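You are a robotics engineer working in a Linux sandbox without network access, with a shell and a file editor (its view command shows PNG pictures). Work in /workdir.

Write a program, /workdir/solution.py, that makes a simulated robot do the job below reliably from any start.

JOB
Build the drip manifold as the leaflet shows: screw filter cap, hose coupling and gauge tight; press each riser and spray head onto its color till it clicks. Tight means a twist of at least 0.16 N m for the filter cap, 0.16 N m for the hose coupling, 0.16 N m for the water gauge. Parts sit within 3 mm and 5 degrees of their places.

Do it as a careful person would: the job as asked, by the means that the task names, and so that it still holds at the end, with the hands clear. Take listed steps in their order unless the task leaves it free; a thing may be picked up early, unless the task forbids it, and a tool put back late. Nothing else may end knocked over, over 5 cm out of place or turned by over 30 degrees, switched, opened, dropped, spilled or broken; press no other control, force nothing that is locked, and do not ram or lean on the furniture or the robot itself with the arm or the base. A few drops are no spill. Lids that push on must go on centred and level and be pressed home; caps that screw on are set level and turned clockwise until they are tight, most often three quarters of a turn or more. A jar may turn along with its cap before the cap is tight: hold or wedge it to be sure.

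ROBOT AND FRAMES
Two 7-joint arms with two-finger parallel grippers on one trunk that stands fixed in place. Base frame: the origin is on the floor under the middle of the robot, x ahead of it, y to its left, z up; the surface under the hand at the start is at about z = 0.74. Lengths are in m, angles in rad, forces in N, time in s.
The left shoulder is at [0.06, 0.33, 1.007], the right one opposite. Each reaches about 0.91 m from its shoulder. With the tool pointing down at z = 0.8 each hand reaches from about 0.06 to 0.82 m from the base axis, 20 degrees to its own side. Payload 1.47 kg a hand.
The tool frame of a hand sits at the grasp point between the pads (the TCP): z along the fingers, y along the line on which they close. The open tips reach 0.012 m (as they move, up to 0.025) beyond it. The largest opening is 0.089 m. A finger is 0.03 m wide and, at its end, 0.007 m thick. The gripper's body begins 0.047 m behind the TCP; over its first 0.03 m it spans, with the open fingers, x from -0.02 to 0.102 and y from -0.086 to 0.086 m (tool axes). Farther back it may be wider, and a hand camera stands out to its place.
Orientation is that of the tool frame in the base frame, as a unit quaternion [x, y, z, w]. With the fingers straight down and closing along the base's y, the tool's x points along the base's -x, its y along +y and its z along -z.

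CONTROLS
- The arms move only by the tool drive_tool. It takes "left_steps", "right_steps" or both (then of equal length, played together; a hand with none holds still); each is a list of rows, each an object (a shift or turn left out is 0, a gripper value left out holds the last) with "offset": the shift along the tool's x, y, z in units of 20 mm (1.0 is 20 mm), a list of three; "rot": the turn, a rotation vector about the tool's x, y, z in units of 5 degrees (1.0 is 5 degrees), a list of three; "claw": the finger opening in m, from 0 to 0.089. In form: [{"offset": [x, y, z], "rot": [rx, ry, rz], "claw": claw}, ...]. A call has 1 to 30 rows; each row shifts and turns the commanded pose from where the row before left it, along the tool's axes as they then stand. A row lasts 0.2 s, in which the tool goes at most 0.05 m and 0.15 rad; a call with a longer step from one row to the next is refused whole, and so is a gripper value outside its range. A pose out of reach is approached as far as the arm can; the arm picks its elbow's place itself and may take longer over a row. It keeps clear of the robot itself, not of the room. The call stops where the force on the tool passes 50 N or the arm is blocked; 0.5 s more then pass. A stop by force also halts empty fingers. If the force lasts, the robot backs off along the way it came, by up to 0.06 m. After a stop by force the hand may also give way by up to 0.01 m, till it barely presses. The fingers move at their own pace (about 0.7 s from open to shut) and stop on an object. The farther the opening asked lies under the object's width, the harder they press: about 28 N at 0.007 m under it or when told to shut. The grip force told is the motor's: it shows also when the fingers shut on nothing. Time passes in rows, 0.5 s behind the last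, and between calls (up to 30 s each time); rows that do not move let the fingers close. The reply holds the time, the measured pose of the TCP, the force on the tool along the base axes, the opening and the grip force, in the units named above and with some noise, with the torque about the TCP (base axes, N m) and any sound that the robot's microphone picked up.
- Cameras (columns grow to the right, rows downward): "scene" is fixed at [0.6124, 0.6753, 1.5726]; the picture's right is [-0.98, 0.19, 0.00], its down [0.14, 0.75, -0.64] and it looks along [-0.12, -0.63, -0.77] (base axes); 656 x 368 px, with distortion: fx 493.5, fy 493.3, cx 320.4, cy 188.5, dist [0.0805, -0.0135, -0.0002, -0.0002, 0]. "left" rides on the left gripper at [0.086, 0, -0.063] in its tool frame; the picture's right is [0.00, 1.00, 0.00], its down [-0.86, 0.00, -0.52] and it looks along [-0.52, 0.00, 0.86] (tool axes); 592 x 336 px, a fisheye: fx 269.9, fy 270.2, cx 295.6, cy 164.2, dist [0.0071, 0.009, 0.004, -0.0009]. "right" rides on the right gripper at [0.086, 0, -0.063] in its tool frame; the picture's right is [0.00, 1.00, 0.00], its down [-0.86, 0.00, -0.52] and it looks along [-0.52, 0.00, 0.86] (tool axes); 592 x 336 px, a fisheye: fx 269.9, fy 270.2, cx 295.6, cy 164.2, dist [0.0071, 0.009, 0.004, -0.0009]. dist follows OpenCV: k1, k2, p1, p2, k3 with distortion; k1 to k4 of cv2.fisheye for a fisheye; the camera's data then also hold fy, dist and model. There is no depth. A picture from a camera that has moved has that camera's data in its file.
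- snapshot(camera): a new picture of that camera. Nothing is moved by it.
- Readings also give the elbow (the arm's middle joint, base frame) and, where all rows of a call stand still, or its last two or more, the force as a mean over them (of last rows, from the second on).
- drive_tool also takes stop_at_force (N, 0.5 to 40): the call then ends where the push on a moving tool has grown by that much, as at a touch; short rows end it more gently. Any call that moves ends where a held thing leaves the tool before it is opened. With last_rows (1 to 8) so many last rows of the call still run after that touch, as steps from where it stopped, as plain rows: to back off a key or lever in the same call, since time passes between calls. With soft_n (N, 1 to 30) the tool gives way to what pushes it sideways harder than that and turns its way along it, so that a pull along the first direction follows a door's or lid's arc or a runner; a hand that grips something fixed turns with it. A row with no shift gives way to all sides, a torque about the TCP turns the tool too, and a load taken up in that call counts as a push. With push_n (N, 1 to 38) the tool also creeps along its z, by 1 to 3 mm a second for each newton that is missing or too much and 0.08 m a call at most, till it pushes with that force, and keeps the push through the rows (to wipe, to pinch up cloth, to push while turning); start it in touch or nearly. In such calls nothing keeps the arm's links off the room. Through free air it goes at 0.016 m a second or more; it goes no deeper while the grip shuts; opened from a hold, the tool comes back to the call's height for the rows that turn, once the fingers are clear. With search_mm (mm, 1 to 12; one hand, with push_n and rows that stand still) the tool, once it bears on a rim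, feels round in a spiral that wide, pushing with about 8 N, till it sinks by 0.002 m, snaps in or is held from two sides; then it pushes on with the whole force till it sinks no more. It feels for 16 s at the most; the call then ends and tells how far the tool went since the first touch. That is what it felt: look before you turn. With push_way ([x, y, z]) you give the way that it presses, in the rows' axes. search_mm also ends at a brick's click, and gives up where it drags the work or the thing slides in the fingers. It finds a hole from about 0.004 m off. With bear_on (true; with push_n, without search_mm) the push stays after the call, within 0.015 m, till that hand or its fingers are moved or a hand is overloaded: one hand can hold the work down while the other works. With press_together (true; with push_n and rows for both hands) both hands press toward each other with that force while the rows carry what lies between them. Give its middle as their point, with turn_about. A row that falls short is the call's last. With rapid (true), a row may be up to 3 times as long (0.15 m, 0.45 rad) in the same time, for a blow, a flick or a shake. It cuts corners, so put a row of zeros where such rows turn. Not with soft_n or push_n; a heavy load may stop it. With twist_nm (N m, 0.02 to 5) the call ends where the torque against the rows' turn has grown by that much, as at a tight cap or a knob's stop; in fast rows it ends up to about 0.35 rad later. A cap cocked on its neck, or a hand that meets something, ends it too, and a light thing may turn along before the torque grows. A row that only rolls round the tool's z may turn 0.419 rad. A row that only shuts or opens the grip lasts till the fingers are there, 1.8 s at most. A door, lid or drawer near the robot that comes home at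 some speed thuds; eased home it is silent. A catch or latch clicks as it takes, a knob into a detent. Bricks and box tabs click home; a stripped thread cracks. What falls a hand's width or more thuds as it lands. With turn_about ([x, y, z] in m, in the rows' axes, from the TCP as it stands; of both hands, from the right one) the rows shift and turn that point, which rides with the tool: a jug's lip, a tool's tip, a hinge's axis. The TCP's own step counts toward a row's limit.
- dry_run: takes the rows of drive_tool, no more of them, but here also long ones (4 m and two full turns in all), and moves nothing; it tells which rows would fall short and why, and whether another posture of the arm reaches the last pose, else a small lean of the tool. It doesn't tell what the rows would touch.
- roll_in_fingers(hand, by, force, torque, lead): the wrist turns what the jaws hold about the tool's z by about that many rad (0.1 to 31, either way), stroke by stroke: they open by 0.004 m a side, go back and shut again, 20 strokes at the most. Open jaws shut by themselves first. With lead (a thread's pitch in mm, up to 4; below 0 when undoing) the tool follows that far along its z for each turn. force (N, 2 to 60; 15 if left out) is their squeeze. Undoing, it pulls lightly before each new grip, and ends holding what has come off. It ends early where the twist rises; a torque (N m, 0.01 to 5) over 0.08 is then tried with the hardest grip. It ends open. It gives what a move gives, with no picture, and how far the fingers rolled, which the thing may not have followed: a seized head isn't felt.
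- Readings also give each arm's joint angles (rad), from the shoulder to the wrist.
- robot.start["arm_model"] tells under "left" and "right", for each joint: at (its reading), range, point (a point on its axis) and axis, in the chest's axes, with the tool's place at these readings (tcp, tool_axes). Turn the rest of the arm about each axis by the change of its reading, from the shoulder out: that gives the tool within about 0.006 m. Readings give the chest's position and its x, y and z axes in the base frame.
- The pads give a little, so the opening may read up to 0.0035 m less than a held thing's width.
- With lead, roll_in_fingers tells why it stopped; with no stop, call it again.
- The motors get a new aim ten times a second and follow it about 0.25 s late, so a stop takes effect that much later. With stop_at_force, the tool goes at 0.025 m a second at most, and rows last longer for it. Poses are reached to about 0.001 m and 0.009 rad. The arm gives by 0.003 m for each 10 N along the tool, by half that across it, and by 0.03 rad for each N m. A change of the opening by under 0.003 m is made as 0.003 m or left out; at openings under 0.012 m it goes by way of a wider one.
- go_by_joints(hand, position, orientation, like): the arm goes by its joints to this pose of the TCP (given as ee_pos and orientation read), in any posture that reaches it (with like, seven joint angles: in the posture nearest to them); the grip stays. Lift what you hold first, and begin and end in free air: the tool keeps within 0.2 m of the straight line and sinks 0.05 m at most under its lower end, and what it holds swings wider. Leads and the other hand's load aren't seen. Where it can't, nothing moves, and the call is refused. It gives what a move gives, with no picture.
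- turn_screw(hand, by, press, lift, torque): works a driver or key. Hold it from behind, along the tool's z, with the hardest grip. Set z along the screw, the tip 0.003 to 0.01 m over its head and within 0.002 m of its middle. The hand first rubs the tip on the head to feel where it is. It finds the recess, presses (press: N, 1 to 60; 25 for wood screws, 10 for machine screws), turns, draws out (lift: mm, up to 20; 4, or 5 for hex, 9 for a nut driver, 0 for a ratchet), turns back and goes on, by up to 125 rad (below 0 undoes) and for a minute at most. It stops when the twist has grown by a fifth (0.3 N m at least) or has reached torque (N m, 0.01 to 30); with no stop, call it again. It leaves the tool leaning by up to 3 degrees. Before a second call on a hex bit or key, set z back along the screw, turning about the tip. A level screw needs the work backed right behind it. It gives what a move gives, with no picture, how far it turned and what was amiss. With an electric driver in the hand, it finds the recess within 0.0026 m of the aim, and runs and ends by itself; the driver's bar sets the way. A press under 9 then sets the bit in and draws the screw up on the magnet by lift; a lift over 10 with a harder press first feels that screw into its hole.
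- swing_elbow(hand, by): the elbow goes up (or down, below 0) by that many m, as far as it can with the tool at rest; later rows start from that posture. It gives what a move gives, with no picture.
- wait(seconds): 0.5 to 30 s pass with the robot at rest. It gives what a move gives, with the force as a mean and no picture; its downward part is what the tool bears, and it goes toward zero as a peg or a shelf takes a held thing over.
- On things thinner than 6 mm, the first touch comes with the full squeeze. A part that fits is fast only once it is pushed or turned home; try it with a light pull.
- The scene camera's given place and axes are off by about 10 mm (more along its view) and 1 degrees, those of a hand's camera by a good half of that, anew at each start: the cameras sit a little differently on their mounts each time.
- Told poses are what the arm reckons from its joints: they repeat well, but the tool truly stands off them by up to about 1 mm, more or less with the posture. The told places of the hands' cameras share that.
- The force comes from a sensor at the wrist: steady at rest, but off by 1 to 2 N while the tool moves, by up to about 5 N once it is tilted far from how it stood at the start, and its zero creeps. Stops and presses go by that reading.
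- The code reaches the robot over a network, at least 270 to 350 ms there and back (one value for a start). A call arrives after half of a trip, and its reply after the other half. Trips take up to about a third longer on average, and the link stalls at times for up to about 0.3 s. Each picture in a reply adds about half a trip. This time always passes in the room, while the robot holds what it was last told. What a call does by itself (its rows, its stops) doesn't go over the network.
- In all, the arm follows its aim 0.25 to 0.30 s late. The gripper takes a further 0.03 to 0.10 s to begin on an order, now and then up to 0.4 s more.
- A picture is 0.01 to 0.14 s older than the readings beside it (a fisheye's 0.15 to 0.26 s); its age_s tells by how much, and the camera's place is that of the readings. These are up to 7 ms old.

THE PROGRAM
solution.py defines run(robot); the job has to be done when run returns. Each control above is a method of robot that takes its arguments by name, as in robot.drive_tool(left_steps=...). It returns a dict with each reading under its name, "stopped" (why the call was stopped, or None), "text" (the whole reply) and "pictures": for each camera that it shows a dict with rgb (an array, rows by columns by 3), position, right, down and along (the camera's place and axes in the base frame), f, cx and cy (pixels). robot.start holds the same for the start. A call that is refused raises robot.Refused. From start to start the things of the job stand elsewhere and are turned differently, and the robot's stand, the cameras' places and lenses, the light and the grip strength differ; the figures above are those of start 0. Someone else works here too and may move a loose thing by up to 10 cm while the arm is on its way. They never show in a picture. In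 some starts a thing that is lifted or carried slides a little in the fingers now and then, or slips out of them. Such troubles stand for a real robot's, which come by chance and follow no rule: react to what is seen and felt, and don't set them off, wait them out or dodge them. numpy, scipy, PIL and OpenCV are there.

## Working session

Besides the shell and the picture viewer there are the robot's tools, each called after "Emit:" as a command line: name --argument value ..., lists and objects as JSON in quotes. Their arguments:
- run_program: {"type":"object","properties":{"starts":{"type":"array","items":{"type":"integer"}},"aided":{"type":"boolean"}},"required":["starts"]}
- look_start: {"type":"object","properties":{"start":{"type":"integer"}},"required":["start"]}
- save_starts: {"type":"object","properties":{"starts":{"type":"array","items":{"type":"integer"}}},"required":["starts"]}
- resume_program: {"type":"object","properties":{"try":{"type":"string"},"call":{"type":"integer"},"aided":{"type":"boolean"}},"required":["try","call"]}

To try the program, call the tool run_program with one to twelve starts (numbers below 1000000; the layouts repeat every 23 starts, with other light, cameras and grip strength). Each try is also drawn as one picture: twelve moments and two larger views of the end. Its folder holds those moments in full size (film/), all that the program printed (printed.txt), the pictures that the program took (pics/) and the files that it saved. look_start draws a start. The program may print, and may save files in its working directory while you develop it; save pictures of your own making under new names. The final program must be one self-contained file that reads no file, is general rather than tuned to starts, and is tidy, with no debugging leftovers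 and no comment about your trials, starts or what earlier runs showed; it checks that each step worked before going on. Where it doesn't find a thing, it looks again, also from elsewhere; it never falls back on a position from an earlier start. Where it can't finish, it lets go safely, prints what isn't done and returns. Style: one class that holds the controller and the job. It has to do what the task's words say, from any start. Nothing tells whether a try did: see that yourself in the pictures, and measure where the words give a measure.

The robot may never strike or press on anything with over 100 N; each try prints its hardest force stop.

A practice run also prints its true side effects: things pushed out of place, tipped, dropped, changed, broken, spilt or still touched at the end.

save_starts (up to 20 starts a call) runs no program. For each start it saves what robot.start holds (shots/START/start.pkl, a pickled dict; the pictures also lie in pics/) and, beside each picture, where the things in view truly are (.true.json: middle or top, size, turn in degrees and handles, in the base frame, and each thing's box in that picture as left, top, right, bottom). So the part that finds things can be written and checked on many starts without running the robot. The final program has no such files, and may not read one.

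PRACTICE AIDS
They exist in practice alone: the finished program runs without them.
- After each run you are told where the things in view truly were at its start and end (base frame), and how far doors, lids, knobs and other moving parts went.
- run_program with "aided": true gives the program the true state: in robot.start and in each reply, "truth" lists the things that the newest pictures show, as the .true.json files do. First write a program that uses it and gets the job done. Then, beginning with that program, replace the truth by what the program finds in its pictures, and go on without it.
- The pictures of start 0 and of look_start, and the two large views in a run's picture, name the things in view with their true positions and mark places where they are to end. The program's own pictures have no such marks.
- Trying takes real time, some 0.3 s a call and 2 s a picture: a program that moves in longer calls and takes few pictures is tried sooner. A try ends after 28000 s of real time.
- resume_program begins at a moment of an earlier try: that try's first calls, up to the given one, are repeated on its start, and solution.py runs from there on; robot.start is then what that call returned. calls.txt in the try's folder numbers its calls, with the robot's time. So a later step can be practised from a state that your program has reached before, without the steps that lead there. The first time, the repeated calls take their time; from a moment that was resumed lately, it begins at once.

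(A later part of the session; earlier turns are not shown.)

```bash
cd /workdir && cat src/f_job.py
```

```text
    # ------------------------------------------------------------ picking a part up

    def plans(self, part, maps, places):
        """For each hand: the holds, the ways to pick the part at the places, and the cost of setting it on."""
        holds, cost = holds_for(part, places[0])
        opening, seat = part.width + 11, self.over_port(part, part.seat)[None]
        for hand in HANDS:
            picks = self.grasps(hand, maps, places, holds, opening, 65, 15 if abs(places[0, 2, 2]) > 0.9 else 180)
            sets = self.grasps(hand, maps, seat, holds, part.width + 9, part.rim - part.seat + 25)
            yield Record(hand=hand, holds=holds, picks=picks, cost=picks.cost + cost, onward=sets.cost,
                         width=part.width, opening=opening)

    def makeshifts(self, part, maps):
        """Like plans, but for a part in a tight spot; they lead only to a better place.

        They have less room to spare, and may leave it to the closing fingers to turn the part square.
        """
        maps, middle = {**maps, 2: maps[0], 6: maps[2]}, middle_of(part, part.at)
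        for width, holds, cost in makeshift_holds(part):
            for skew, spare in ((0, 7), (-12, 10), (12, 10)):
                turned = pose(middle) @ about(Z, skew) @ pose(-middle) @ part.at
                for hand in HANDS:
                    picks = self.grasps(hand, maps, turned[None], holds, width + spare, 65, 10)
                    yield Record(hand=hand, holds=holds, picks=picks, cost=picks.cost + cost + spare,
                                 onward=np.full(picks.cost.shape, np.inf), width=width, opening=width + spare)

    def choose_pick(self, part):
        """The best way to pick the part; one that cannot go on to its port counts as a long detour."""
        for clutter in (True, False):
            maps = self.relief(part, clutter)
            for plans in (self.plans(part, maps, part.at[None]), self.makeshifts(part, maps)):
                merit, k, plan = best_of((-cost, k, plan) for plan in plans
                                         for k, cost in enumerate((plan.cost + np.minimum(plan.onward, 7))[0]))
                if np.isfinite(merit):
                    return Record(part=part, hand=plan.hand, width=plan.width, opening=plan.opening, clutter=clutter,
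                                  hold=plan.holds[k], tool=plan.picks.tools[0, k], joints=plan.picks.joints[0, k],
                                  direct=plan.onward[0, k] < 7 and floor_under(part, part.at) < 30)
        part.state = 'lost'
        raise RuntimeError(f'there is no room to grasp the {part.name}')

    def sight(self, part, hand):
        """Look at the part from close by; the picture, if the part lay as expected."""
        picture, expected, others = self.snapshot(hand), part.at, self.things(part)
        score, at = confirm(part, expected, picture, others)
        unmoved = length(middle_of(part, at) - middle_of(part, expected)) < 7 and at[:3, 2] @ expected[:3, 2] > 0.96
        if score < (FAINT if unmoved else FOUND):
            read_paints(picture, moved(self.assembly(), self.manifold) + self.fixtures)
            part.state = 'lost'
            if self.spot(part, [picture], SURE):
                self.review([picture])
            raise RuntimeError(f'the {part.name} is not where it was')
        part.at = at
        return picture if unmoved else None

    def take_hold(self, way):
        """Shut the fingers, and draw back unless they find the width that is due."""
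        if self.grip(way.hand, 0) or not -3 < self.opening(way.hand) - way.width < 3.5:
            self.grip(way.hand, way.opening)
            self.lift(way.hand, 50)
            raise RuntimeError(f'the fingers missed the {way.part.name}')

    def pick(self, part):
        """Come down on the part, looking twice on the way, and lift it; or hold off if it has been moved."""
        way = self.choose_pick(part)
        hand, grasp = way.hand, inverse(part.at) @ way.tool
        self.make_way_for(hand)
        self.travel(hand, self.relief(clutter=way.clutter), raised(way.tool, 65), way.joints, way.opening)
        for height in (24, 0):
            picture = self.sight(part, hand)
            if picture is None:
                return self.lift(hand, 0 if height else 40)
            if self.move(hand, raised(part.at @ grasp, height), picture.tool, step=10, stop_at_force=5):
                self.lift(hand, 50)
                raise RuntimeError(f'the fingers met something beside the {part.name}')
        self.take_hold(way)
        way.hold, way.opening = inverse(self.snapshot(hand).tool) @ part.at @ grasp @ way.hold, way.width + 6
        self.held, part.state, part.known = way, 'held', True
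        self.lift(hand, 30)

    def check_hold(self, picture):
        """Follow the part if it has slid.

        The camera sees that well only across its line of sight, so both ways that look alike are tried.
        """
        part, hold = self.held.part, self.held.hold
        sight = unit(middle_of(part, hold) - place_of(CAMERA))
        across, ends = np.cross(Y, sight), np.outer((0, part.top), Z)
        ways = np.array([3 * across, Y, 0.3 * sight])
        score, seen = refit_hold(part, hold, picture, ways)
        for by in (-8, 8, 14):
            other_score, other = refit_hold(part, pose(by * Z) @ hold, picture, ways)
            if other_score > max(score + 0.15, FOUND):
                score, seen = other_score, other
        shift = (middle_of(part, seen) - middle_of(part, hold)) * (score > 0.3)
        if score > 0.3 and np.abs((apply(seen, ends) - apply(hold, ends)) @ across).max() > 1.3:
            slide = shift @ across
            sideways, deeper = (refit_hold(part, pose(way * slide / (way @ across)) @ hold, picture,
                                           np.array([way, Y, 0.5 * sight])) for way in (X, Z))
            self.held.hold = deeper[1] if deeper[0] > sideways[0] + 0.05 * (slide < 0) else sideways[1]
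        else:
            self.held.hold = pose(shift * Y) @ hold

    def choose_place(self, maps):
        """Where to put the held part so that it can be taken to its port; the hand's pose and joints there."""
        held, part = self.held, self.held.part
        spots = pose(free_places(self.table, maps, 0.5 * part.top + 32, self.on_bench(part.port, -130, 0)))
        rests = [rest for rest in part.rests if floor_under(part, rest) < 1 and rest[2, 2] > -0.9]
        if part.at[2, 2] < -0.9:
            rests.append(resting(part.piece, 108))
        groups, options = [part.at[None]], []
        if len(spots):
            groups += [(spots[:, None] @ spins_of(rest, 30)).reshape(-1, 4, 4) for rest in rests]
        for places in groups:
            puts = [self.grasps(held.hand, maps, raised(places, drop), held.hold[None], held.opening, 60, 10)
                    for drop in (2, 9)]
            if any(np.isfinite(put.cost).any() for put in puts):
                onward = np.min([(plan.cost + plan.onward).min(1) for plan in self.plans(part, maps, places)], 0)
                for put, extra in zip(puts, (0, 10)):
                    cost = put.cost[:, 0] + np.minimum(onward, 30) + extra + 20 * (places is groups[0])
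                    options += zip(-cost, places, put.tools[:, 0], put.joints[:, 0])
        if not options:
            raise RuntimeError(f'there is no room to put the {part.name} down')
        return best_of(options)[1:]

    def put_down(self):
        """Put the held part on the table, to take it in a better hold."""
        maps, hand = self.relief(), self.held.hand
        place, tool, joints = self.choose_place(maps)
        self.travel(hand, maps, raised(tool, 60), joints)
        self.move(hand, raised(tool, 10))
        self.move(hand, raised(tool, -10), step=3, stop_at_force=3)
        self.release('loose', place, 60)

    def empty(self, hand, part):
        """Open the hand just above a free place, in case the part is caught in it."""
        maps = self.relief()
        spots = free_places(self.table, maps, 90, self.on_bench(0, -110, 0))
        way = self.grasps(hand, maps, pose(spots + 30 * Z), POINTING_DOWN[None], OPEN, 60)
        if not np.isfinite(way.cost).any():
            raise RuntimeError(f'there is no room to empty the {hand} hand')
        k = way.cost.argmin()
        self.make_way_for(hand)
        self.travel(hand, maps, raised(way.tools[k, 0], 60), way.joints[k, 0])
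        self.move(hand, way.tools[k, 0], step=5, stop_at_force=3)
        self.grip(hand, OPEN)
        self.lift(hand, 60)
        part.at = pose(spots[k])

    def find_again(self, part):
        """Find a lost part; one that slipped may also have lodged between the fingers."""
        hand, self.fumbled = self.fumbled, None
        if hand:
            self.lift(hand, 40)
            if self.opening(hand) < 2 and self.look_for(part):
                return
            self.empty(hand, part)
        if not self.look_for(part):
            raise RuntimeError(f'the {part.name} is nowhere to be seen')

    def release(self, state, at, rise):
        held, self.held = self.held, None
        held.part.state, held.part.at = state, at
        self.grip(held.hand, held.opening)
        self.lift(held.hand, rise)

    # ------------------------------------------------------------ setting a part on its port

    def foot(self):
        return place_of(self.tool(self.held.hand) @ self.held.hold)

    def set_on(self, part):
        """Carry the held part over its port, aim by the camera, lower it into its seat and let go."""
        held, hand = self.held, self.held.hand
        maps, rise = self.relief(), part.rim - part.seat + 25
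        way = self.grasps(hand, maps, self.over_port(part, part.seat)[None], held.hold[None], held.opening, rise)
        if not held.direct or not np.isfinite(way.cost[0, 0]):
            return self.put_down()
        self.travel(hand, maps, raised(way.tools[0, 0], rise), way.joints[0, 0])
        for offset in np.vstack([0 * X, 1.7 * about(Z, np.array([0, 180, 60, 240, 120, 300]))[:, :3, 0]]):
            for height in (5, 3.5) if not offset.any() else (4,):
                picture = self.snapshot(hand)
                self.check_hold(picture)
                if not self.check_manifold(picture):
                    return
                place = place_of(self.over_port(part, part.rim + height)) + offset
                goal = stood_on(picture.tool @ held.hold, place) @ inverse(held.hold)
                if gap(goal, picture.tool)[1] > 8:
                    return
                touched = self.move(hand, goal, picture.tool, step=8, stop_at_force=4)
                if touched:
                    break
            if not touched and self.sink(part):
                return self.release('set', self.over_port(part, max(self.foot()[2], part.home)), 55)
            self.lift(hand, max(part.rim - self.foot()[2], 0) + 20)
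        self.lift(hand, 20)
        held.direct = False
        if part.piece is CAP:
            # Its two ends look alike, so it is likely the wrong way round.
            held.hold, part.at = np.array([held.hold, part.at]) @ pose(part.top * Z, np.pi * X)
        raise RuntimeError(f'the {part.name} does not go onto its port')

    def sink(self, part):
        """Push the held part into its seat, harder once it has entered; tell whether it went in and not beside it."""
        hand = self.held.hand
        bias, self.clicked = self.force(hand)[2], False
        self.push_down(hand, 5, bias)
        for force, entered in part.pushes:
            if not self.clicked and part.home + 3 < self.foot()[2] < part.rim + entered:
                self.push_down(hand, force, bias)
        match, manifold = self.manifold_in(self.snapshot(hand))
        foot = place_of(inverse(manifold) @ pose(self.foot())) - part.port * X
        astray = length(foot[:2]) > 4 and match > self.poorest_match and not self.clicked
        return part.home - 6 < foot[2] < part.taken and not astray

    def inspect(self, part, hand):
        """Make sure from above that the part stands on its port."""
        picture = self.snapshot(hand)
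        if not self.check_manifold(picture):
            raise RuntimeError('the manifold has moved')
        score, at = settle(part, part.at, [picture], self.things(part), (4, 2, 2), 2.0)
        if score < 0.3 or length(place_of(at) - place_of(part.at)) > 6:
            part.state = 'lost'
            raise RuntimeError(f'the {part.name} is not on its port')
        return picture

    # ------------------------------------------------------------ making a part fast

    def press(self, part):
        """Press the part home with the shut fingertips."""
        maps, tip = self.relief(part), fingertip(0)
        angles = grid(np.arange(0, 360, 15), (0, -16, 16, -28, 28))
        tools = about(Z, angles[:, 0]) @ POINTING_DOWN @ about(X, angles[:, 1])
        corners = tip * Z - 6 * np.sign(tools[:, 2, 1].round(3))[:, None] * Y
        tools = tools @ pose(-corners)

        def over_top(foot):
            return pose(place_of(self.over_port(part, foot + part.top))) @ tools

        options = []
        for hand in HANDS:
            joints, cost = self.choices(hand, maps, over_top(part.home), 0, 45)
            cost += np.abs(angles[:, 1]) / 16 + (gap(self.tool(hand), part.at)[0] > 200)
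            options.append((cost.min(), hand, cost.argmin(), joints[cost.argmin()]))
        cost, hand, k, joints = min(options, key=lambda option: option[0])
        if not np.isfinite(cost):
            raise RuntimeError(f'there is no room to press the {part.name}')
        self.make_way_for(hand)
        self.travel(hand, self.relief(), over_top(part.home + 45)[k], joints, 40)
        picture = self.inspect(part, hand)
        self.grip(hand, 0)
        idle = self.force(hand)
        self.move(hand, over_top(part.at[2, 3] + 3)[k], picture.tool, step=10, stop_at_force=4)
        level = over_top(part.home + 3)[k, 2, 3]
        depth = self.bear_down(hand, idle, level)
        if self.clicked and self.tool(hand)[2, 3] < level:
            part.state = 'done'
        self.lift(hand, 35 + depth)
        if part.state != 'done':
            raise RuntimeError(f'the {part.name} has not clicked')

    def bear_down(self, hand, idle, level):
        """Press in small steps till it has clicked below the level; tell how far the hand's aim went down.

        The arm bends under the load, so its aim is steered against any sideways drift or force.
        """
        start, aim, load = self.tool(hand), np.zeros(3), 0
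        while load < 42 and aim[2] > -50 and not (self.clicked and self.tool(hand)[2, 3] < level):
            step = 3 if load < 28 else 1.5
            stray = place_of(self.tool(hand) - start) - 0.25 * (self.force(hand) - idle) * (load > 2)
            aside = (aim - 0.8 * stray) * (1 + step / max(-aim[2], 9) * (load > 2))
            last, aim = aim, np.append(aside[:2], aim[2] - step)
            if self.drive(hand, rows_along(pose([last, aim]) @ start) + [{}]):
                break
            load = (self.force(hand) - idle)[2]
        return -aim[2]

    def choose_stroke(self, part):
        """The hand, hold, first pose and angle of the longest easy clockwise stroke round the part."""
        maps, options = self.relief(part), []
        spins = about(Z, -np.arange(0, 720, 10))
        for hand in HANDS:
            for slant in (0, -15, 15, -30, 30):
                hold = turning_hold(part, slant)
                tools = self.over_port(part, part.home) @ spins @ inverse(hold)
                joints, cost = self.choices(hand, maps, tools[:36], part.width + 9, part.seat - part.home + 25)
                joints, fine = np.tile(joints, (2, 1)), np.tile((cost < 5) & (np.abs(joints[:, 6]) < 2.7), 2)
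                links = fine[:-1] & fine[1:] & (np.abs(np.diff(joints[:, 6])) < 0.6)
                runs = [np.append(links[first:first + 30], False).argmin() for first in range(36)]
                first = np.argmax(runs)
                options.append((runs[first] - abs(slant) / 8, runs[first], Record(
                    part=part, hand=hand, width=part.width, opening=part.width + 9, hold=hold, direct=True,
                    spin=spins[first], joints=joints[first], angle=np.radians(10 * runs[first]))))
        _, steps, stroke = max(options, key=lambda option: option[0] + 100 * (option[1] >= 4))
        if steps < 4:
            raise RuntimeError(f'there is no room to turn the {part.name}')
        return stroke

    def turn(self, stroke, angle, **options):
        """Turn the hand clockwise round the part's axis; tell how far it went and if it was stopped."""
        count = int(abs(angle) / (0.3 if stroke.hold[2, 2] < -0.999 else 0.14)) + 1
        before = self.tool(stroke.hand)
        move = stroke.hold @ pose(turn=-angle / count * Z) @ inverse(stroke.hold)
        stopped = self.drive(stroke.hand, rows_along(np.array([np.eye(4), move])) * count, **options)
        went = -turn_of(self.tool(stroke.hand) @ inverse(before))[2]
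        return (went + 0.3) % TURN - 0.3 if stopped else angle, stopped

    def wind(self, part, stroke, resisting):
        """One stroke with the part gripped, in small steps once it resists; the angle, and if it still resists."""
        hand, went = stroke.hand, 0.0
        self.lift(hand, -part.pitch * stroke.angle / TURN)
        if not resisting:
            went, resisting = self.turn(stroke, stroke.angle, twist_nm=0.08)
        while resisting and went < stroke.angle and self.twist(hand) - stroke.idle < TIGHT + 0.03:
            went += self.turn(stroke, 0.06)[0]
            resisting = self.twist(hand) - stroke.idle > 0.04 or went < 0.3
        return went, resisting

    def screw(self, part):
        """Turn the part down stroke by stroke till it is tight; take it off again if it jams or never takes."""
        stroke = self.choose_stroke(part)
        hand = stroke.hand

        def first_pose(foot):
            return self.over_port(part, foot) @ stroke.spin @ inverse(stroke.hold)

        self.make_way_for(hand)
        self.travel(hand, self.relief(), first_pose(part.seat + 25), stroke.joints, stroke.opening)
        picture = self.inspect(part, hand)
        if self.move(hand, first_pose(part.at[2, 3]), picture.tool, step=10, stop_at_force=5):
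            self.lift(hand, 30)
            raise RuntimeError(f'the fingers met something beside the {part.name}')
        foot, turns, resisting = min(part.at[2, 3], part.seat), 0.0, False
        while True:
            stroke.idle = self.twist(hand)
            self.take_hold(stroke)
            went, resisting = self.wind(part, stroke, resisting)
            turns += went / TURN
            part.at = self.over_port(part, max(foot - part.pitch * turns, part.home))
            twist = self.twist(hand)
            self.grip(hand, stroke.opening)
            tight = twist - self.twist(hand) > TIGHT
            if tight or turns > 7:
                break
            self.turn(stroke, -went)
            self.move(hand, first_pose(part.at[2, 3]))
        if not tight or part.at[2, 3] > part.home + 3:
            self.take_off(part, stroke, went)
            raise RuntimeError(f'the {part.name} does not run down its thread')
        part.state = 'done'
        self.lift(hand, 45)

    def take_off(self, part, stroke, angle):
        """Turn the part back and lift it off its port; if the thread holds it, it is well on its way down."""
        self.take_hold(stroke)
        self.turn(stroke, -angle)
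        self.held, part.state = stroke, 'held'
        if self.move(stroke.hand, raised(self.tool(stroke.hand), 25), step=2, stop_at_force=3):
            self.release('set', self.over_port(part, part.home + 2), 45)

    # ------------------------------------------------------------ the job

    def advance(self, part):
        """Do the next step for the part."""
        if part.state == 'lost':
            self.find_again(part)
        elif part.state == 'loose':
            self.pick(part)
        elif part.state == 'held':
            self.set_on(part)
        elif part.pitch:
            self.screw(part)
        elif part.seat > part.home:
            self.press(part)
        else:
            self.inspect(part, min(HANDS, key=lambda hand: gap(self.tool(hand), part.at)[0]))
            part.state = 'done'

    def attempt(self, step, *arguments):
        """Try a step; tell whether it went through."""
        try:
            step(*arguments)
        except (RuntimeError, ValueError, self.robot.Refused) as setback:
            print(f'Setback: {setback}.')
            return False
        return True

    def fit(self, part):
        """Work on the part till it is fast, or for as long as there is hope; tell whether it is fast."""
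        patience = 45
        while part.state != 'done' and patience > 0:
            patience -= 1 if self.attempt(self.advance, part) else 4
        return part.state == 'done'

    def let_go(self):
        """Lower the held part onto whatever is under it, and open the fingers."""
        self.move(self.held.hand, raised(self.tool(self.held.hand), -400), step=5, stop_at_force=3)
        self.release('lost', None, 80)

    def build(self):
        """Fit the parts in their order as far as that goes, get the hands clear and tell how it stands."""
        if self.attempt(self.survey):
            all(self.fit(part) for part in self.parts)
        for step in (self.put_down, self.let_go):
            if self.held:
                self.attempt(step)
        for hand in HANDS if self.manifold is not None else ():
            self.attempt(self.park, hand)
        left = [part.name for part in self.parts if part.state != 'done']
        print('Not done: ' + ', '.join(left) + '.' if left else 'The manifold is built.')


def run(robot):
    Assembler(robot).build()
```

```bash
cd /workdir && cat src/e_motion.py
```

```text
# ---------------------------------------------------------------- the controller and the job

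FAINT, FOUND, SURE = 0.37, 0.45, 0.58
TIGHT = 0.2
TURN = 2 * np.pi
LOOKOUTS = {'left': ((-320, 60), (-100, -130), (-330, -40)), 'right': ((320, 60), (100, -130), (330, -40))}


class Assembler:
    """Drives the two arms and builds the manifold. A step that fails raises RuntimeError."""

    def __init__(self, robot):
        self.robot = robot
        self.state = robot.start
        self.arms = {hand: arm_from(robot.start, hand) for hand in HANDS}
        self.told_mounts = {hand: [] for hand in HANDS}
        self.mounts = {hand: np.eye(4) for hand in HANDS}
        self.parts = kit()
        self.manifold = None
        self.fixtures = []
        self.clutter = np.full(MAP_SIZE, 125, np.int16)
        self.table = None
        self.held = None
        self.fumbled = None
        self.clicked = False
        self.looks = 0
        self.poorest_match = 0.26

    # ------------------------------------------------------------ readings and calls

    def tool(self, hand):
        turn = Rotation.from_quat(self.state[hand + '_orientation']).as_rotvec()
        return pose(1000 * (self.state[hand + '_ee_pos'] - TABLE), turn)

    def joints(self, hand):
        """The joint angles; of the two sets that bend the shoulder alike, the one with less twist."""
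        joints = np.array(self.state[hand + '_joint angles'])
        if abs(joints[2]) > np.pi / 2 and abs(joints[0]) > np.pi / 2:
            joints[:3] = joints[:3] * (1, -1, 1) - np.pi * np.sign(joints[:3]) * (1, 0, 1)
        return joints

    def opening(self, hand):
        return 1000 * self.state[hand + '_width']

    def force(self, hand):
        return np.array(self.state[hand + '_wrist_force'])

    def twist(self, hand):
        return self.state[hand + '_torque'][2]

    def drive(self, hand, rows, **options):
        """Play the rows; tell why they were stopped, if they were."""
        for first in range(0, len(rows), 30):
            self.state = self.robot.drive_tool(**{hand + '_steps': rows[first:first + 30]}, **options)
            self.clicked |= any(line.startswith('heard') and ('snap' in line or 'click' in line)
                                for line in self.state['text'].splitlines())
            if self.state['stopped']:
                break
        if self.held and self.opening(self.held.hand) < 0.6 * self.held.width:
            part, self.held = self.held.part, None
            part.state, part.at, self.fumbled = 'lost', self.tool(hand), hand
            raise RuntimeError(f'the {part.name} slipped from the fingers')
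        return self.state['stopped']

    def move(self, hand, goal, start=None, step=45.0, **options):
        """Go straight to the goal and come to rest."""
        start = self.tool(hand) if start is None else start
        return self.drive(hand, rows_along(divided([start, goal], step)) + [{}], **options)

    def lift(self, hand, by):
        self.move(hand, raised(self.tool(hand), by), step=20)

    def grip(self, hand, opening):
        return self.drive(hand, [{'claw': min(opening, OPEN) / 1000}])

    def push_down(self, hand, force, bias):
        """Press straight down while giving way to the sides."""
        way = -self.tool(hand)[2, :3]
        self.drive(hand, [{}] * 6, push_n=float(np.clip(force + bias, 1, 38)), push_way=way.tolist(), soft_n=1)

    def picture_in(self, reply, hand):
        """The hand's picture, with the tool's pose as the camera's place tells it, which is steadier than a reading."""
        picture = picture_from(reply['pictures'][hand], hand)
        offset = inverse(self.tool(hand) @ CAMERA) @ picture.told
        self.told_mounts[hand].append([place_of(offset), turn_of(offset)])
        picture.tool = picture.told @ inverse(CAMERA @ pose(*np.median(self.told_mounts[hand], 0)))
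        picture.camera = picture.told @ self.mounts[hand]
        picture.fingers = moved(finger_shape(self.opening(hand)), picture.tool)
        return picture

    def snapshot(self, hand):
        return self.picture_in(self.robot.snapshot(camera=hand), hand)

    # ------------------------------------------------------------ what stands where

    def assembly(self):
        """The shape of the manifold with the parts that are fast on it, in its own axes."""
        return MANIFOLD + [moved([part.piece], pose((part.port, 0, part.home)))[0]
                           for part in self.parts if part.state == 'done']

    def loose_things(self, but=None):
        return self.fixtures + [moved([part.piece], part.at)[0] for part in self.parts
                                if part is not but and part.state in ('loose', 'set')]

    def things(self, but=None):
        return moved(self.assembly(), self.manifold) + self.loose_things(but)

    def relief(self, but=None, clutter=True):
        return widened(np.maximum(heights_of(self.things(but)), self.clutter * clutter))

    def over_port(self, part, height):
        return self.manifold @ pose((part.port, 0, height))

    # ------------------------------------------------------------ getting about

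    def crowding(self, maps, tools, opening):
        """A cost for how near the hand comes to things at each pose; inf where it would touch."""
        return (nearness(maps, apply(tools, finger_points(opening)), 2, 6, True)
                + nearness(maps, apply(tools, body_points(opening)), 6, 16))

    def postures(self, hand, maps, tools, headroom=0.0):
        """For each tool pose the best joint angles that also reach that much higher, and their cost."""
        arm, now = self.arms[hand], self.joints(hand)
        aim = place_of(tools) - arm.points[0]
        seeds = np.tile([[0, 0.3, 0, 1.7, 0, 1.2, 0], [0, 0.3, 0, 2.0, 1.9, 1.2, 0],
                         [0, 0.3, 0, 2.0, -1.9, 1.2, 0], [*now[:6], 0]], (len(tools), 1, 1))
        seeds[:, :3, 0] = np.arctan2(aim[:, 1], aim[:, 0])[:, None] * arm.axes[0, 2]
        goals = np.repeat(tools, 4, 0)
        joints, reached = backward(arm, goals, seeds.reshape(-1, 7))
        cost = nearness(maps, link_points(arm, joints), 56, 80)
        if headroom:
            joints, higher = backward(arm, raised(goals, headroom), joints, 8)
            reached &= higher
        strain = np.maximum(np.abs(joints - (0, 0.3, 0, 1.65, 0, 1.3, 0)) - (1.5, 0.7, 0.7, 0.85, 2.4, 0.8, 2.5), 0)
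        cost += 3 * strain.sum(1) + 0.15 * np.abs(joints - now).max(1) + np.where(reached, 0, np.inf)
        best = cost.reshape(-1, 4).argmin(1) + 4 * np.arange(len(tools))
        return joints[best], cost[best]

    def choices(self, hand, maps, tools, opening, headroom):
        """The joints above, and the cost of, every tool pose of an array."""
        flat = tools.reshape(-1, 4, 4)
        tips = apply(flat, grid((-15, 15), (-opening / 2 - 7, opening / 2 + 7), (fingertip(opening),)))
        joints, cost = np.zeros((len(flat), 7)), np.full(len(flat), np.inf)
        upright = np.flatnonzero((flat[:, 2, 2] < 0.2) & (tips[..., 2].min(1) > 0.5))
        for batch in np.array_split(upright, len(upright) // 500 + 1):
            cost[batch] = self.crowding(maps, flat[batch], opening)
            clear = batch[np.isfinite(cost[batch])]
            if len(clear):
                joints[clear], posture = self.postures(hand, maps, flat[clear], headroom)
                cost[clear] += posture
        return joints.reshape(*tools.shape[:-2], 7), cost.reshape(tools.shape[:-2])

    def grasps(self, hand, maps, places, holds, opening, headroom, step=15):
        """The best way round for the hand, for a part at each of the places in each of the holds."""
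        tools = places[:, None, None] @ about(Z, np.arange(0, 360, step)) @ inverse(holds)[:, None]
        joints, cost = self.choices(hand, maps, tools, opening, headroom)
        best = (*np.indices(cost.shape[:2]), cost.argmin(2))
        return Record(tools=tools[best], joints=joints[best], cost=cost[best])

    def routes(self, hand, maps, goal, joints):
        """Clear paths to the goal that follow an even change of the joints, the best first.

        A part is carried gently, and where there is room it rises on its way in from the table's edge.
        """
        arm, start, now = self.arms[hand], self.tool(hand), self.joints(hand)
        trial = forward(arm, np.linspace(now, joints, 13))[0]
        shifts, turns = gap(trial[:-1], trial[1:])
        along = np.linspace(now, joints, int(12 * max(shifts.max() / 43, turns.max() / 7.5)) + 2)
        direct = np.array([start, *forward(arm, along[1:-1])[0], goal])
        gone = np.cumsum([0, *length(np.diff(direct[:, :2, 3], axis=0))])
        solid = [finger_points(self.opening(hand)), body_points(self.opening(hand))]
        carrying = self.held and self.held.hand == hand
        if carrying:
            solid.append(apply(self.held.hold, convex_bits(self.held.part.piece)[:, ::2].reshape(-1, 3)))
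        found = []
        for level, sloping in grid((0, 80, 110, 140, 170, 200, 235, 270, 310, 350), (0, 1) if carrying else (0,)):
            rise = np.clip(level - direct[:, 2, 3], 0, gone if sloping else None)
            over, bent, reached = within_reach(arm, direct, along, rise)
            path = divided([start, *over, goal], 30 if carrying else 45)
            path = path[np.append(True, np.abs(np.diff(path, axis=0)).max((1, 2)) > 1e-6)]
            points = apply(divided([raised(start, rise[0]), *over, goal], 12, 0.07)[1:], np.vstack(solid))
            if not intrusion(maps, points, 2).any():
                cost = ((intrusion(maps, points, 16) > 0) + 5 * (intrusion(maps, points, 6) > 0)
                        + 1 * (points[..., 2].min(1) < 55)).sum()
                cost += 5 * (intrusion(maps, link_points(arm, bent), 56) > 0).sum()
                found.append((cost + level / 200 - 4 * sloping + 1000 * (not reached), path))
        return [path for _, path in sorted(found, key=lambda entry: entry[0])]

    def follow(self, hand, maps, goal, joints):
        """Go along the best clear path that the arm can do; tell whether there was one."""
        if np.abs(joints - self.joints(hand)).max() < 1.5 and np.less(gap(self.tool(hand), goal), (12, 12)).all():
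            return not self.move(hand, goal)
        for path in self.routes(hand, maps, goal, joints):
            coarse = path[np.unique(np.linspace(0, len(path) - 1, 31).round().astype(int))]
            if 'fall short' not in self.robot.dry_run(**{hand + '_steps': rows_along(coarse)})['text']:
                stopped = self.drive(hand, rows_along(path) + [{}])
                if stopped or np.greater(gap(self.tool(hand), goal), (10, 5)).any():
                    raise RuntimeError(f'the {hand} hand did not arrive ({stopped})')
                return True
        return False

    def travel(self, hand, maps, goal, joints, opening=None):
        """Take the hand through free air to the goal, if need be by a detour, and set the fingers' opening."""
        if opening is not None and opening < self.opening(hand) - 3:
            self.grip(hand, opening)
        if not self.follow(hand, maps, goal, joints):
            self.park(hand)
            self.set_opening(hand, opening)
            if not self.follow(hand, maps, goal, joints):
                raise RuntimeError(f'the {hand} hand has no clear way')
        self.set_opening(hand, opening)

    def set_opening(self, hand, opening):
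        if opening is not None and abs(opening - self.opening(hand)) > 1:
            self.grip(hand, opening)

    def park(self, hand):
        """Take the hand out to its own side, and undo any twist that its shoulder has gathered."""
        shoulder, maps = self.arms[hand].points[0], self.relief(clutter=self.table is None)
        goal = pose((shoulder[0] + 230, 1.45 * shoulder[1], 330)) @ about(Z, 90 * np.sign(shoulder[1])) @ POINTING_DOWN
        joints = self.postures(hand, maps, goal[None])[0][0]
        if gap(self.tool(hand), goal)[0] > 30 and not self.follow(hand, maps, goal, joints):
            raise RuntimeError(f'the {hand} hand has no clear way aside')
        if abs(self.state[hand + '_joint angles'][2]) > 1.6:
            self.state = self.robot.go_by_joints(
                hand=hand, position=(place_of(goal) / 1000 + TABLE).tolist(),
                orientation=Rotation.from_matrix(goal[:3, :3]).as_quat().tolist(), like=joints.tolist())

    def make_way_for(self, hand):
        self.park(HANDS[1 - HANDS.index(hand)])

    # ------------------------------------------------------------ looking

    def view(self, hand, target, distance, yaw=None, pitch=10):
        """Pictures, one or none, of the target from about this distance and direction."""
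        self.make_way_for(hand)
        maps = self.relief()
        angles = grid(np.arange(0, 360, 15), (-20, -10, 0, 10, 20, 30, 40))
        tools = about(Z, angles[:, 0]) @ POINTING_DOWN @ about(Y, angles[:, 1])
        tools = pose(target - place_of(tools @ CAMERA @ pose(distance * Z))) @ tools
        sight = target + np.linspace(0.3, 1, 30)[:, None] * (place_of(tools @ CAMERA) - target)[:, None]
        solid = apply(tools, np.vstack([finger_points(OPEN), body_points(OPEN)]))
        joints, cost = self.postures(hand, maps, tools)
        cost += np.abs(angles[:, 1] - pitch) / 15
        if yaw is not None:
            cost += np.abs((angles[:, 0] - yaw + 180) % 360 - 180) / 15
        cost[(intrusion(maps, sight, 0) > 0) | (intrusion(maps, solid, 16) > 0)] = np.inf
        for k in np.argsort(cost)[:min(3, np.isfinite(cost).sum())]:
            try:
                self.travel(hand, maps, tools[k], joints[k])
                return [self.snapshot(hand)]
            except RuntimeError as setback:
                print(f'Trying another viewpoint: {setback}.')
        return []

    def nearest_hand(self, place):
        return min(HANDS, key=lambda hand: length(self.arms[hand].points[0] - place))

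    def on_bench(self, x, y, height):
        return place_of(self.manifold @ pose((x, y, height)))

    def locate(self, pictures, least):
        """Fit the manifold and the cameras' mounts to the pictures; keep them, and tell so, if they match."""
        for picture in pictures:
            picture.camera = picture.told
            read_paints(picture)
        guesses = rough_manifold(pictures) @ pose(grid((-9, 0, 9), (-9, 0, 9), (0,)))
        score, manifold, mounts = best_of(calibrate(pictures, guess) for guess in guesses)
        if score > least:
            self.manifold, self.mounts = manifold, mounts
        return score > least

    def prepare(self, pictures, in_the_way=()):
        for picture in pictures:
            picture.camera = picture.told @ self.mounts[picture.hand]
            read_paints(picture, in_the_way)

    def find_manifold(self):
        """Find the manifold from where the hands stand, else from higher up and other sides."""
        pictures = [self.picture_in(self.state, hand) for hand in HANDS]
        for shift, turn in (((60, 0, 70), 40), ((60, 0, 0), 50), ((-120, 60, 0), 45), (None, None)):
            if self.locate(pictures, FAINT):
                return pictures
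            for hand, side in zip(HANDS, (1, -1)) if shift else ():
                tool = self.tool(hand)
                self.move(hand, pose(place_of(tool) + np.multiply(shift, (1, side, 1)))
                          @ about(Z, side * turn) @ pose(-place_of(tool)) @ tool)
                pictures.append(self.snapshot(hand))
        raise RuntimeError('the manifold is nowhere to be seen')

    def tour(self):
        """Pictures of the manifold from close by and of the bench round it, by each hand."""
        pictures = []
        for hand, side, middle in zip(HANDS, (1, -1), (-20, 70)):
            close = self.on_bench(middle, 0, 85)
            far = [self.on_bench(x, y, 130) for x, y in LOOKOUTS[hand]]
            for target, distance, yaw, pitch in ((close, 180, 15, 0), (far[0], 200, 45, 10), (close, 170, 90, 20),
                                                 (far[1], 220, 90, 25), (far[2], 200, 135, 15),
                                                 (close, 180, 180, 25), (close, 180, 255, 5)):
                pictures += self.view(hand, target, distance, side * yaw, pitch)
        return pictures

    def survey(self):
        """Look at the bench from many sides: this tells how the cameras sit and where all things are."""
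        pictures = self.find_manifold()
        self.prepare(pictures)
        self.fixtures = leaflets(pictures, self.manifold)
        for _ in range(3):
            closer = self.tour()
            if self.locate(closer, FOUND):
                break
        else:
            raise RuntimeError('the pictures of the manifold do not agree')
        pictures += closer
        self.prepare(pictures)
        self.fixtures = leaflets(pictures, self.manifold)
        self.prepare(pictures, self.things())
        self.table = table_and_clutter(pictures, self.things())[0]
        for part in self.parts:
            self.spot(part, pictures)
        self.fixtures += blocks(pictures, self.parts, self.things())
        self.clutter = table_and_clutter(pictures, self.things())[1]

    def spot(self, part, pictures, least=FOUND):
        """Search the pictures for the part, on the table or else on the board; tell whether it is there.

        What lay on the table while the part was known to be elsewhere is not the part.
        """
        others = self.things(part)
        ground = heights_of(others)[::2, ::2]
        strangers = grown(grown(self.clutter[::2, ::2] > 0, -4), 20) & part.known
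        in_reach = np.any([length(SPOTS - arm.points[0]) < 900 for arm in self.arms.values()], 0)
        on_table = grown(grown(self.table, 68), -52) & in_reach & ~strangers
        score, at = search(part, pictures, others, (ground < 20) & on_table)
        if score < SURE:
            match, lying = search(part, pictures, others, (16 < ground) & (ground < 20), 18)
            # The tag of its own colour looks much like a spray head.
            on_tag = match and length(middle_of(part, lying) - self.on_bench(part.port, -32, 26)) < 20
            score, at = best_of([(score, at), (match * (0.8 if on_tag else 1), lying)])
        if score > least:
            part.state, part.at, part.known = 'loose', at, part.known or score > SURE
        return score > least

    def look_for(self, part):
        """Look for a lost part, first round where it last was, then all over the bench; tell if it is found."""
        targets = [self.on_bench(x, y, 130) for x, y in [(0, 0), *LOOKOUTS['left'], *LOOKOUTS['right']]]
        if part.at is not None:
            last = place_of(part.at) * (1, 1, 0) + 130 * Z
            targets = [last, last] + sorted(targets, key=lambda target: length(target - last))
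        pictures = []
        for target in targets:
            hand, self.looks = self.nearest_hand(target), self.looks + 1
            for picture in self.view(hand, target, 190, (20 + self.looks * 97 % 200) * (1 if hand == 'left' else -1)):
                read_paints(picture, moved(self.assembly(), self.manifold) + self.fixtures)
                pictures.append(picture)
                score, at = on_port(part, self.over_port(part, 0), pictures, self.things(part))
                if score > SURE:
                    part.state, part.at = 'set' if at[2, 2] > 0.99 else 'loose', at
                    return True
                if self.spot(part, pictures, SURE):
                    self.review(pictures)
                    return True
        return self.spot(part, pictures)

    def review(self, pictures):
        """Search anew for any loose part that the pictures no longer show in its place."""
        for part in self.parts:
            if part.state == 'loose':
                others = self.things(part)
                showing = [picture for picture in pictures if sees(picture, middle_of(part, part.at), others)]
                if showing and settle(part, part.at, showing, others)[0] < 0.25:
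                    self.spot(part, pictures)

    def manifold_in(self, picture):
        """The score and pose of the manifold near the place where it was."""
        held = moved([self.held.part.piece], picture.tool @ self.held.hold) if self.held else []
        return refit(self.assembly(), self.manifold, [picture], self.loose_things() + held)

    def check_manifold(self, picture):
        """Follow the manifold, which may have slid; tell whether the picture showed it near its place.

        If not, the hand goes to look from above. Where that shows it unmoved, such a poor match is let pass in future.
        """
        match, at = self.manifold_in(picture)
        near = match >= self.poorest_match
        if not near:
            pictures = [picture] + self.view(picture.hand, self.on_bench(0, 0, 130), 220)
            self.prepare(pictures)
            score, at = refit(self.assembly(), rough_manifold(pictures), pictures[-1:], ())
            if score < 0.3:
                raise RuntimeError('the manifold is not where it was')
            if gap(at, self.manifold)[0] < 6:
                self.poorest_match = 0.7 * match
        for part in self.parts:
            if part.state == 'set':
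                part.at = at @ inverse(self.manifold) @ part.at
        self.manifold = at
        return near
```

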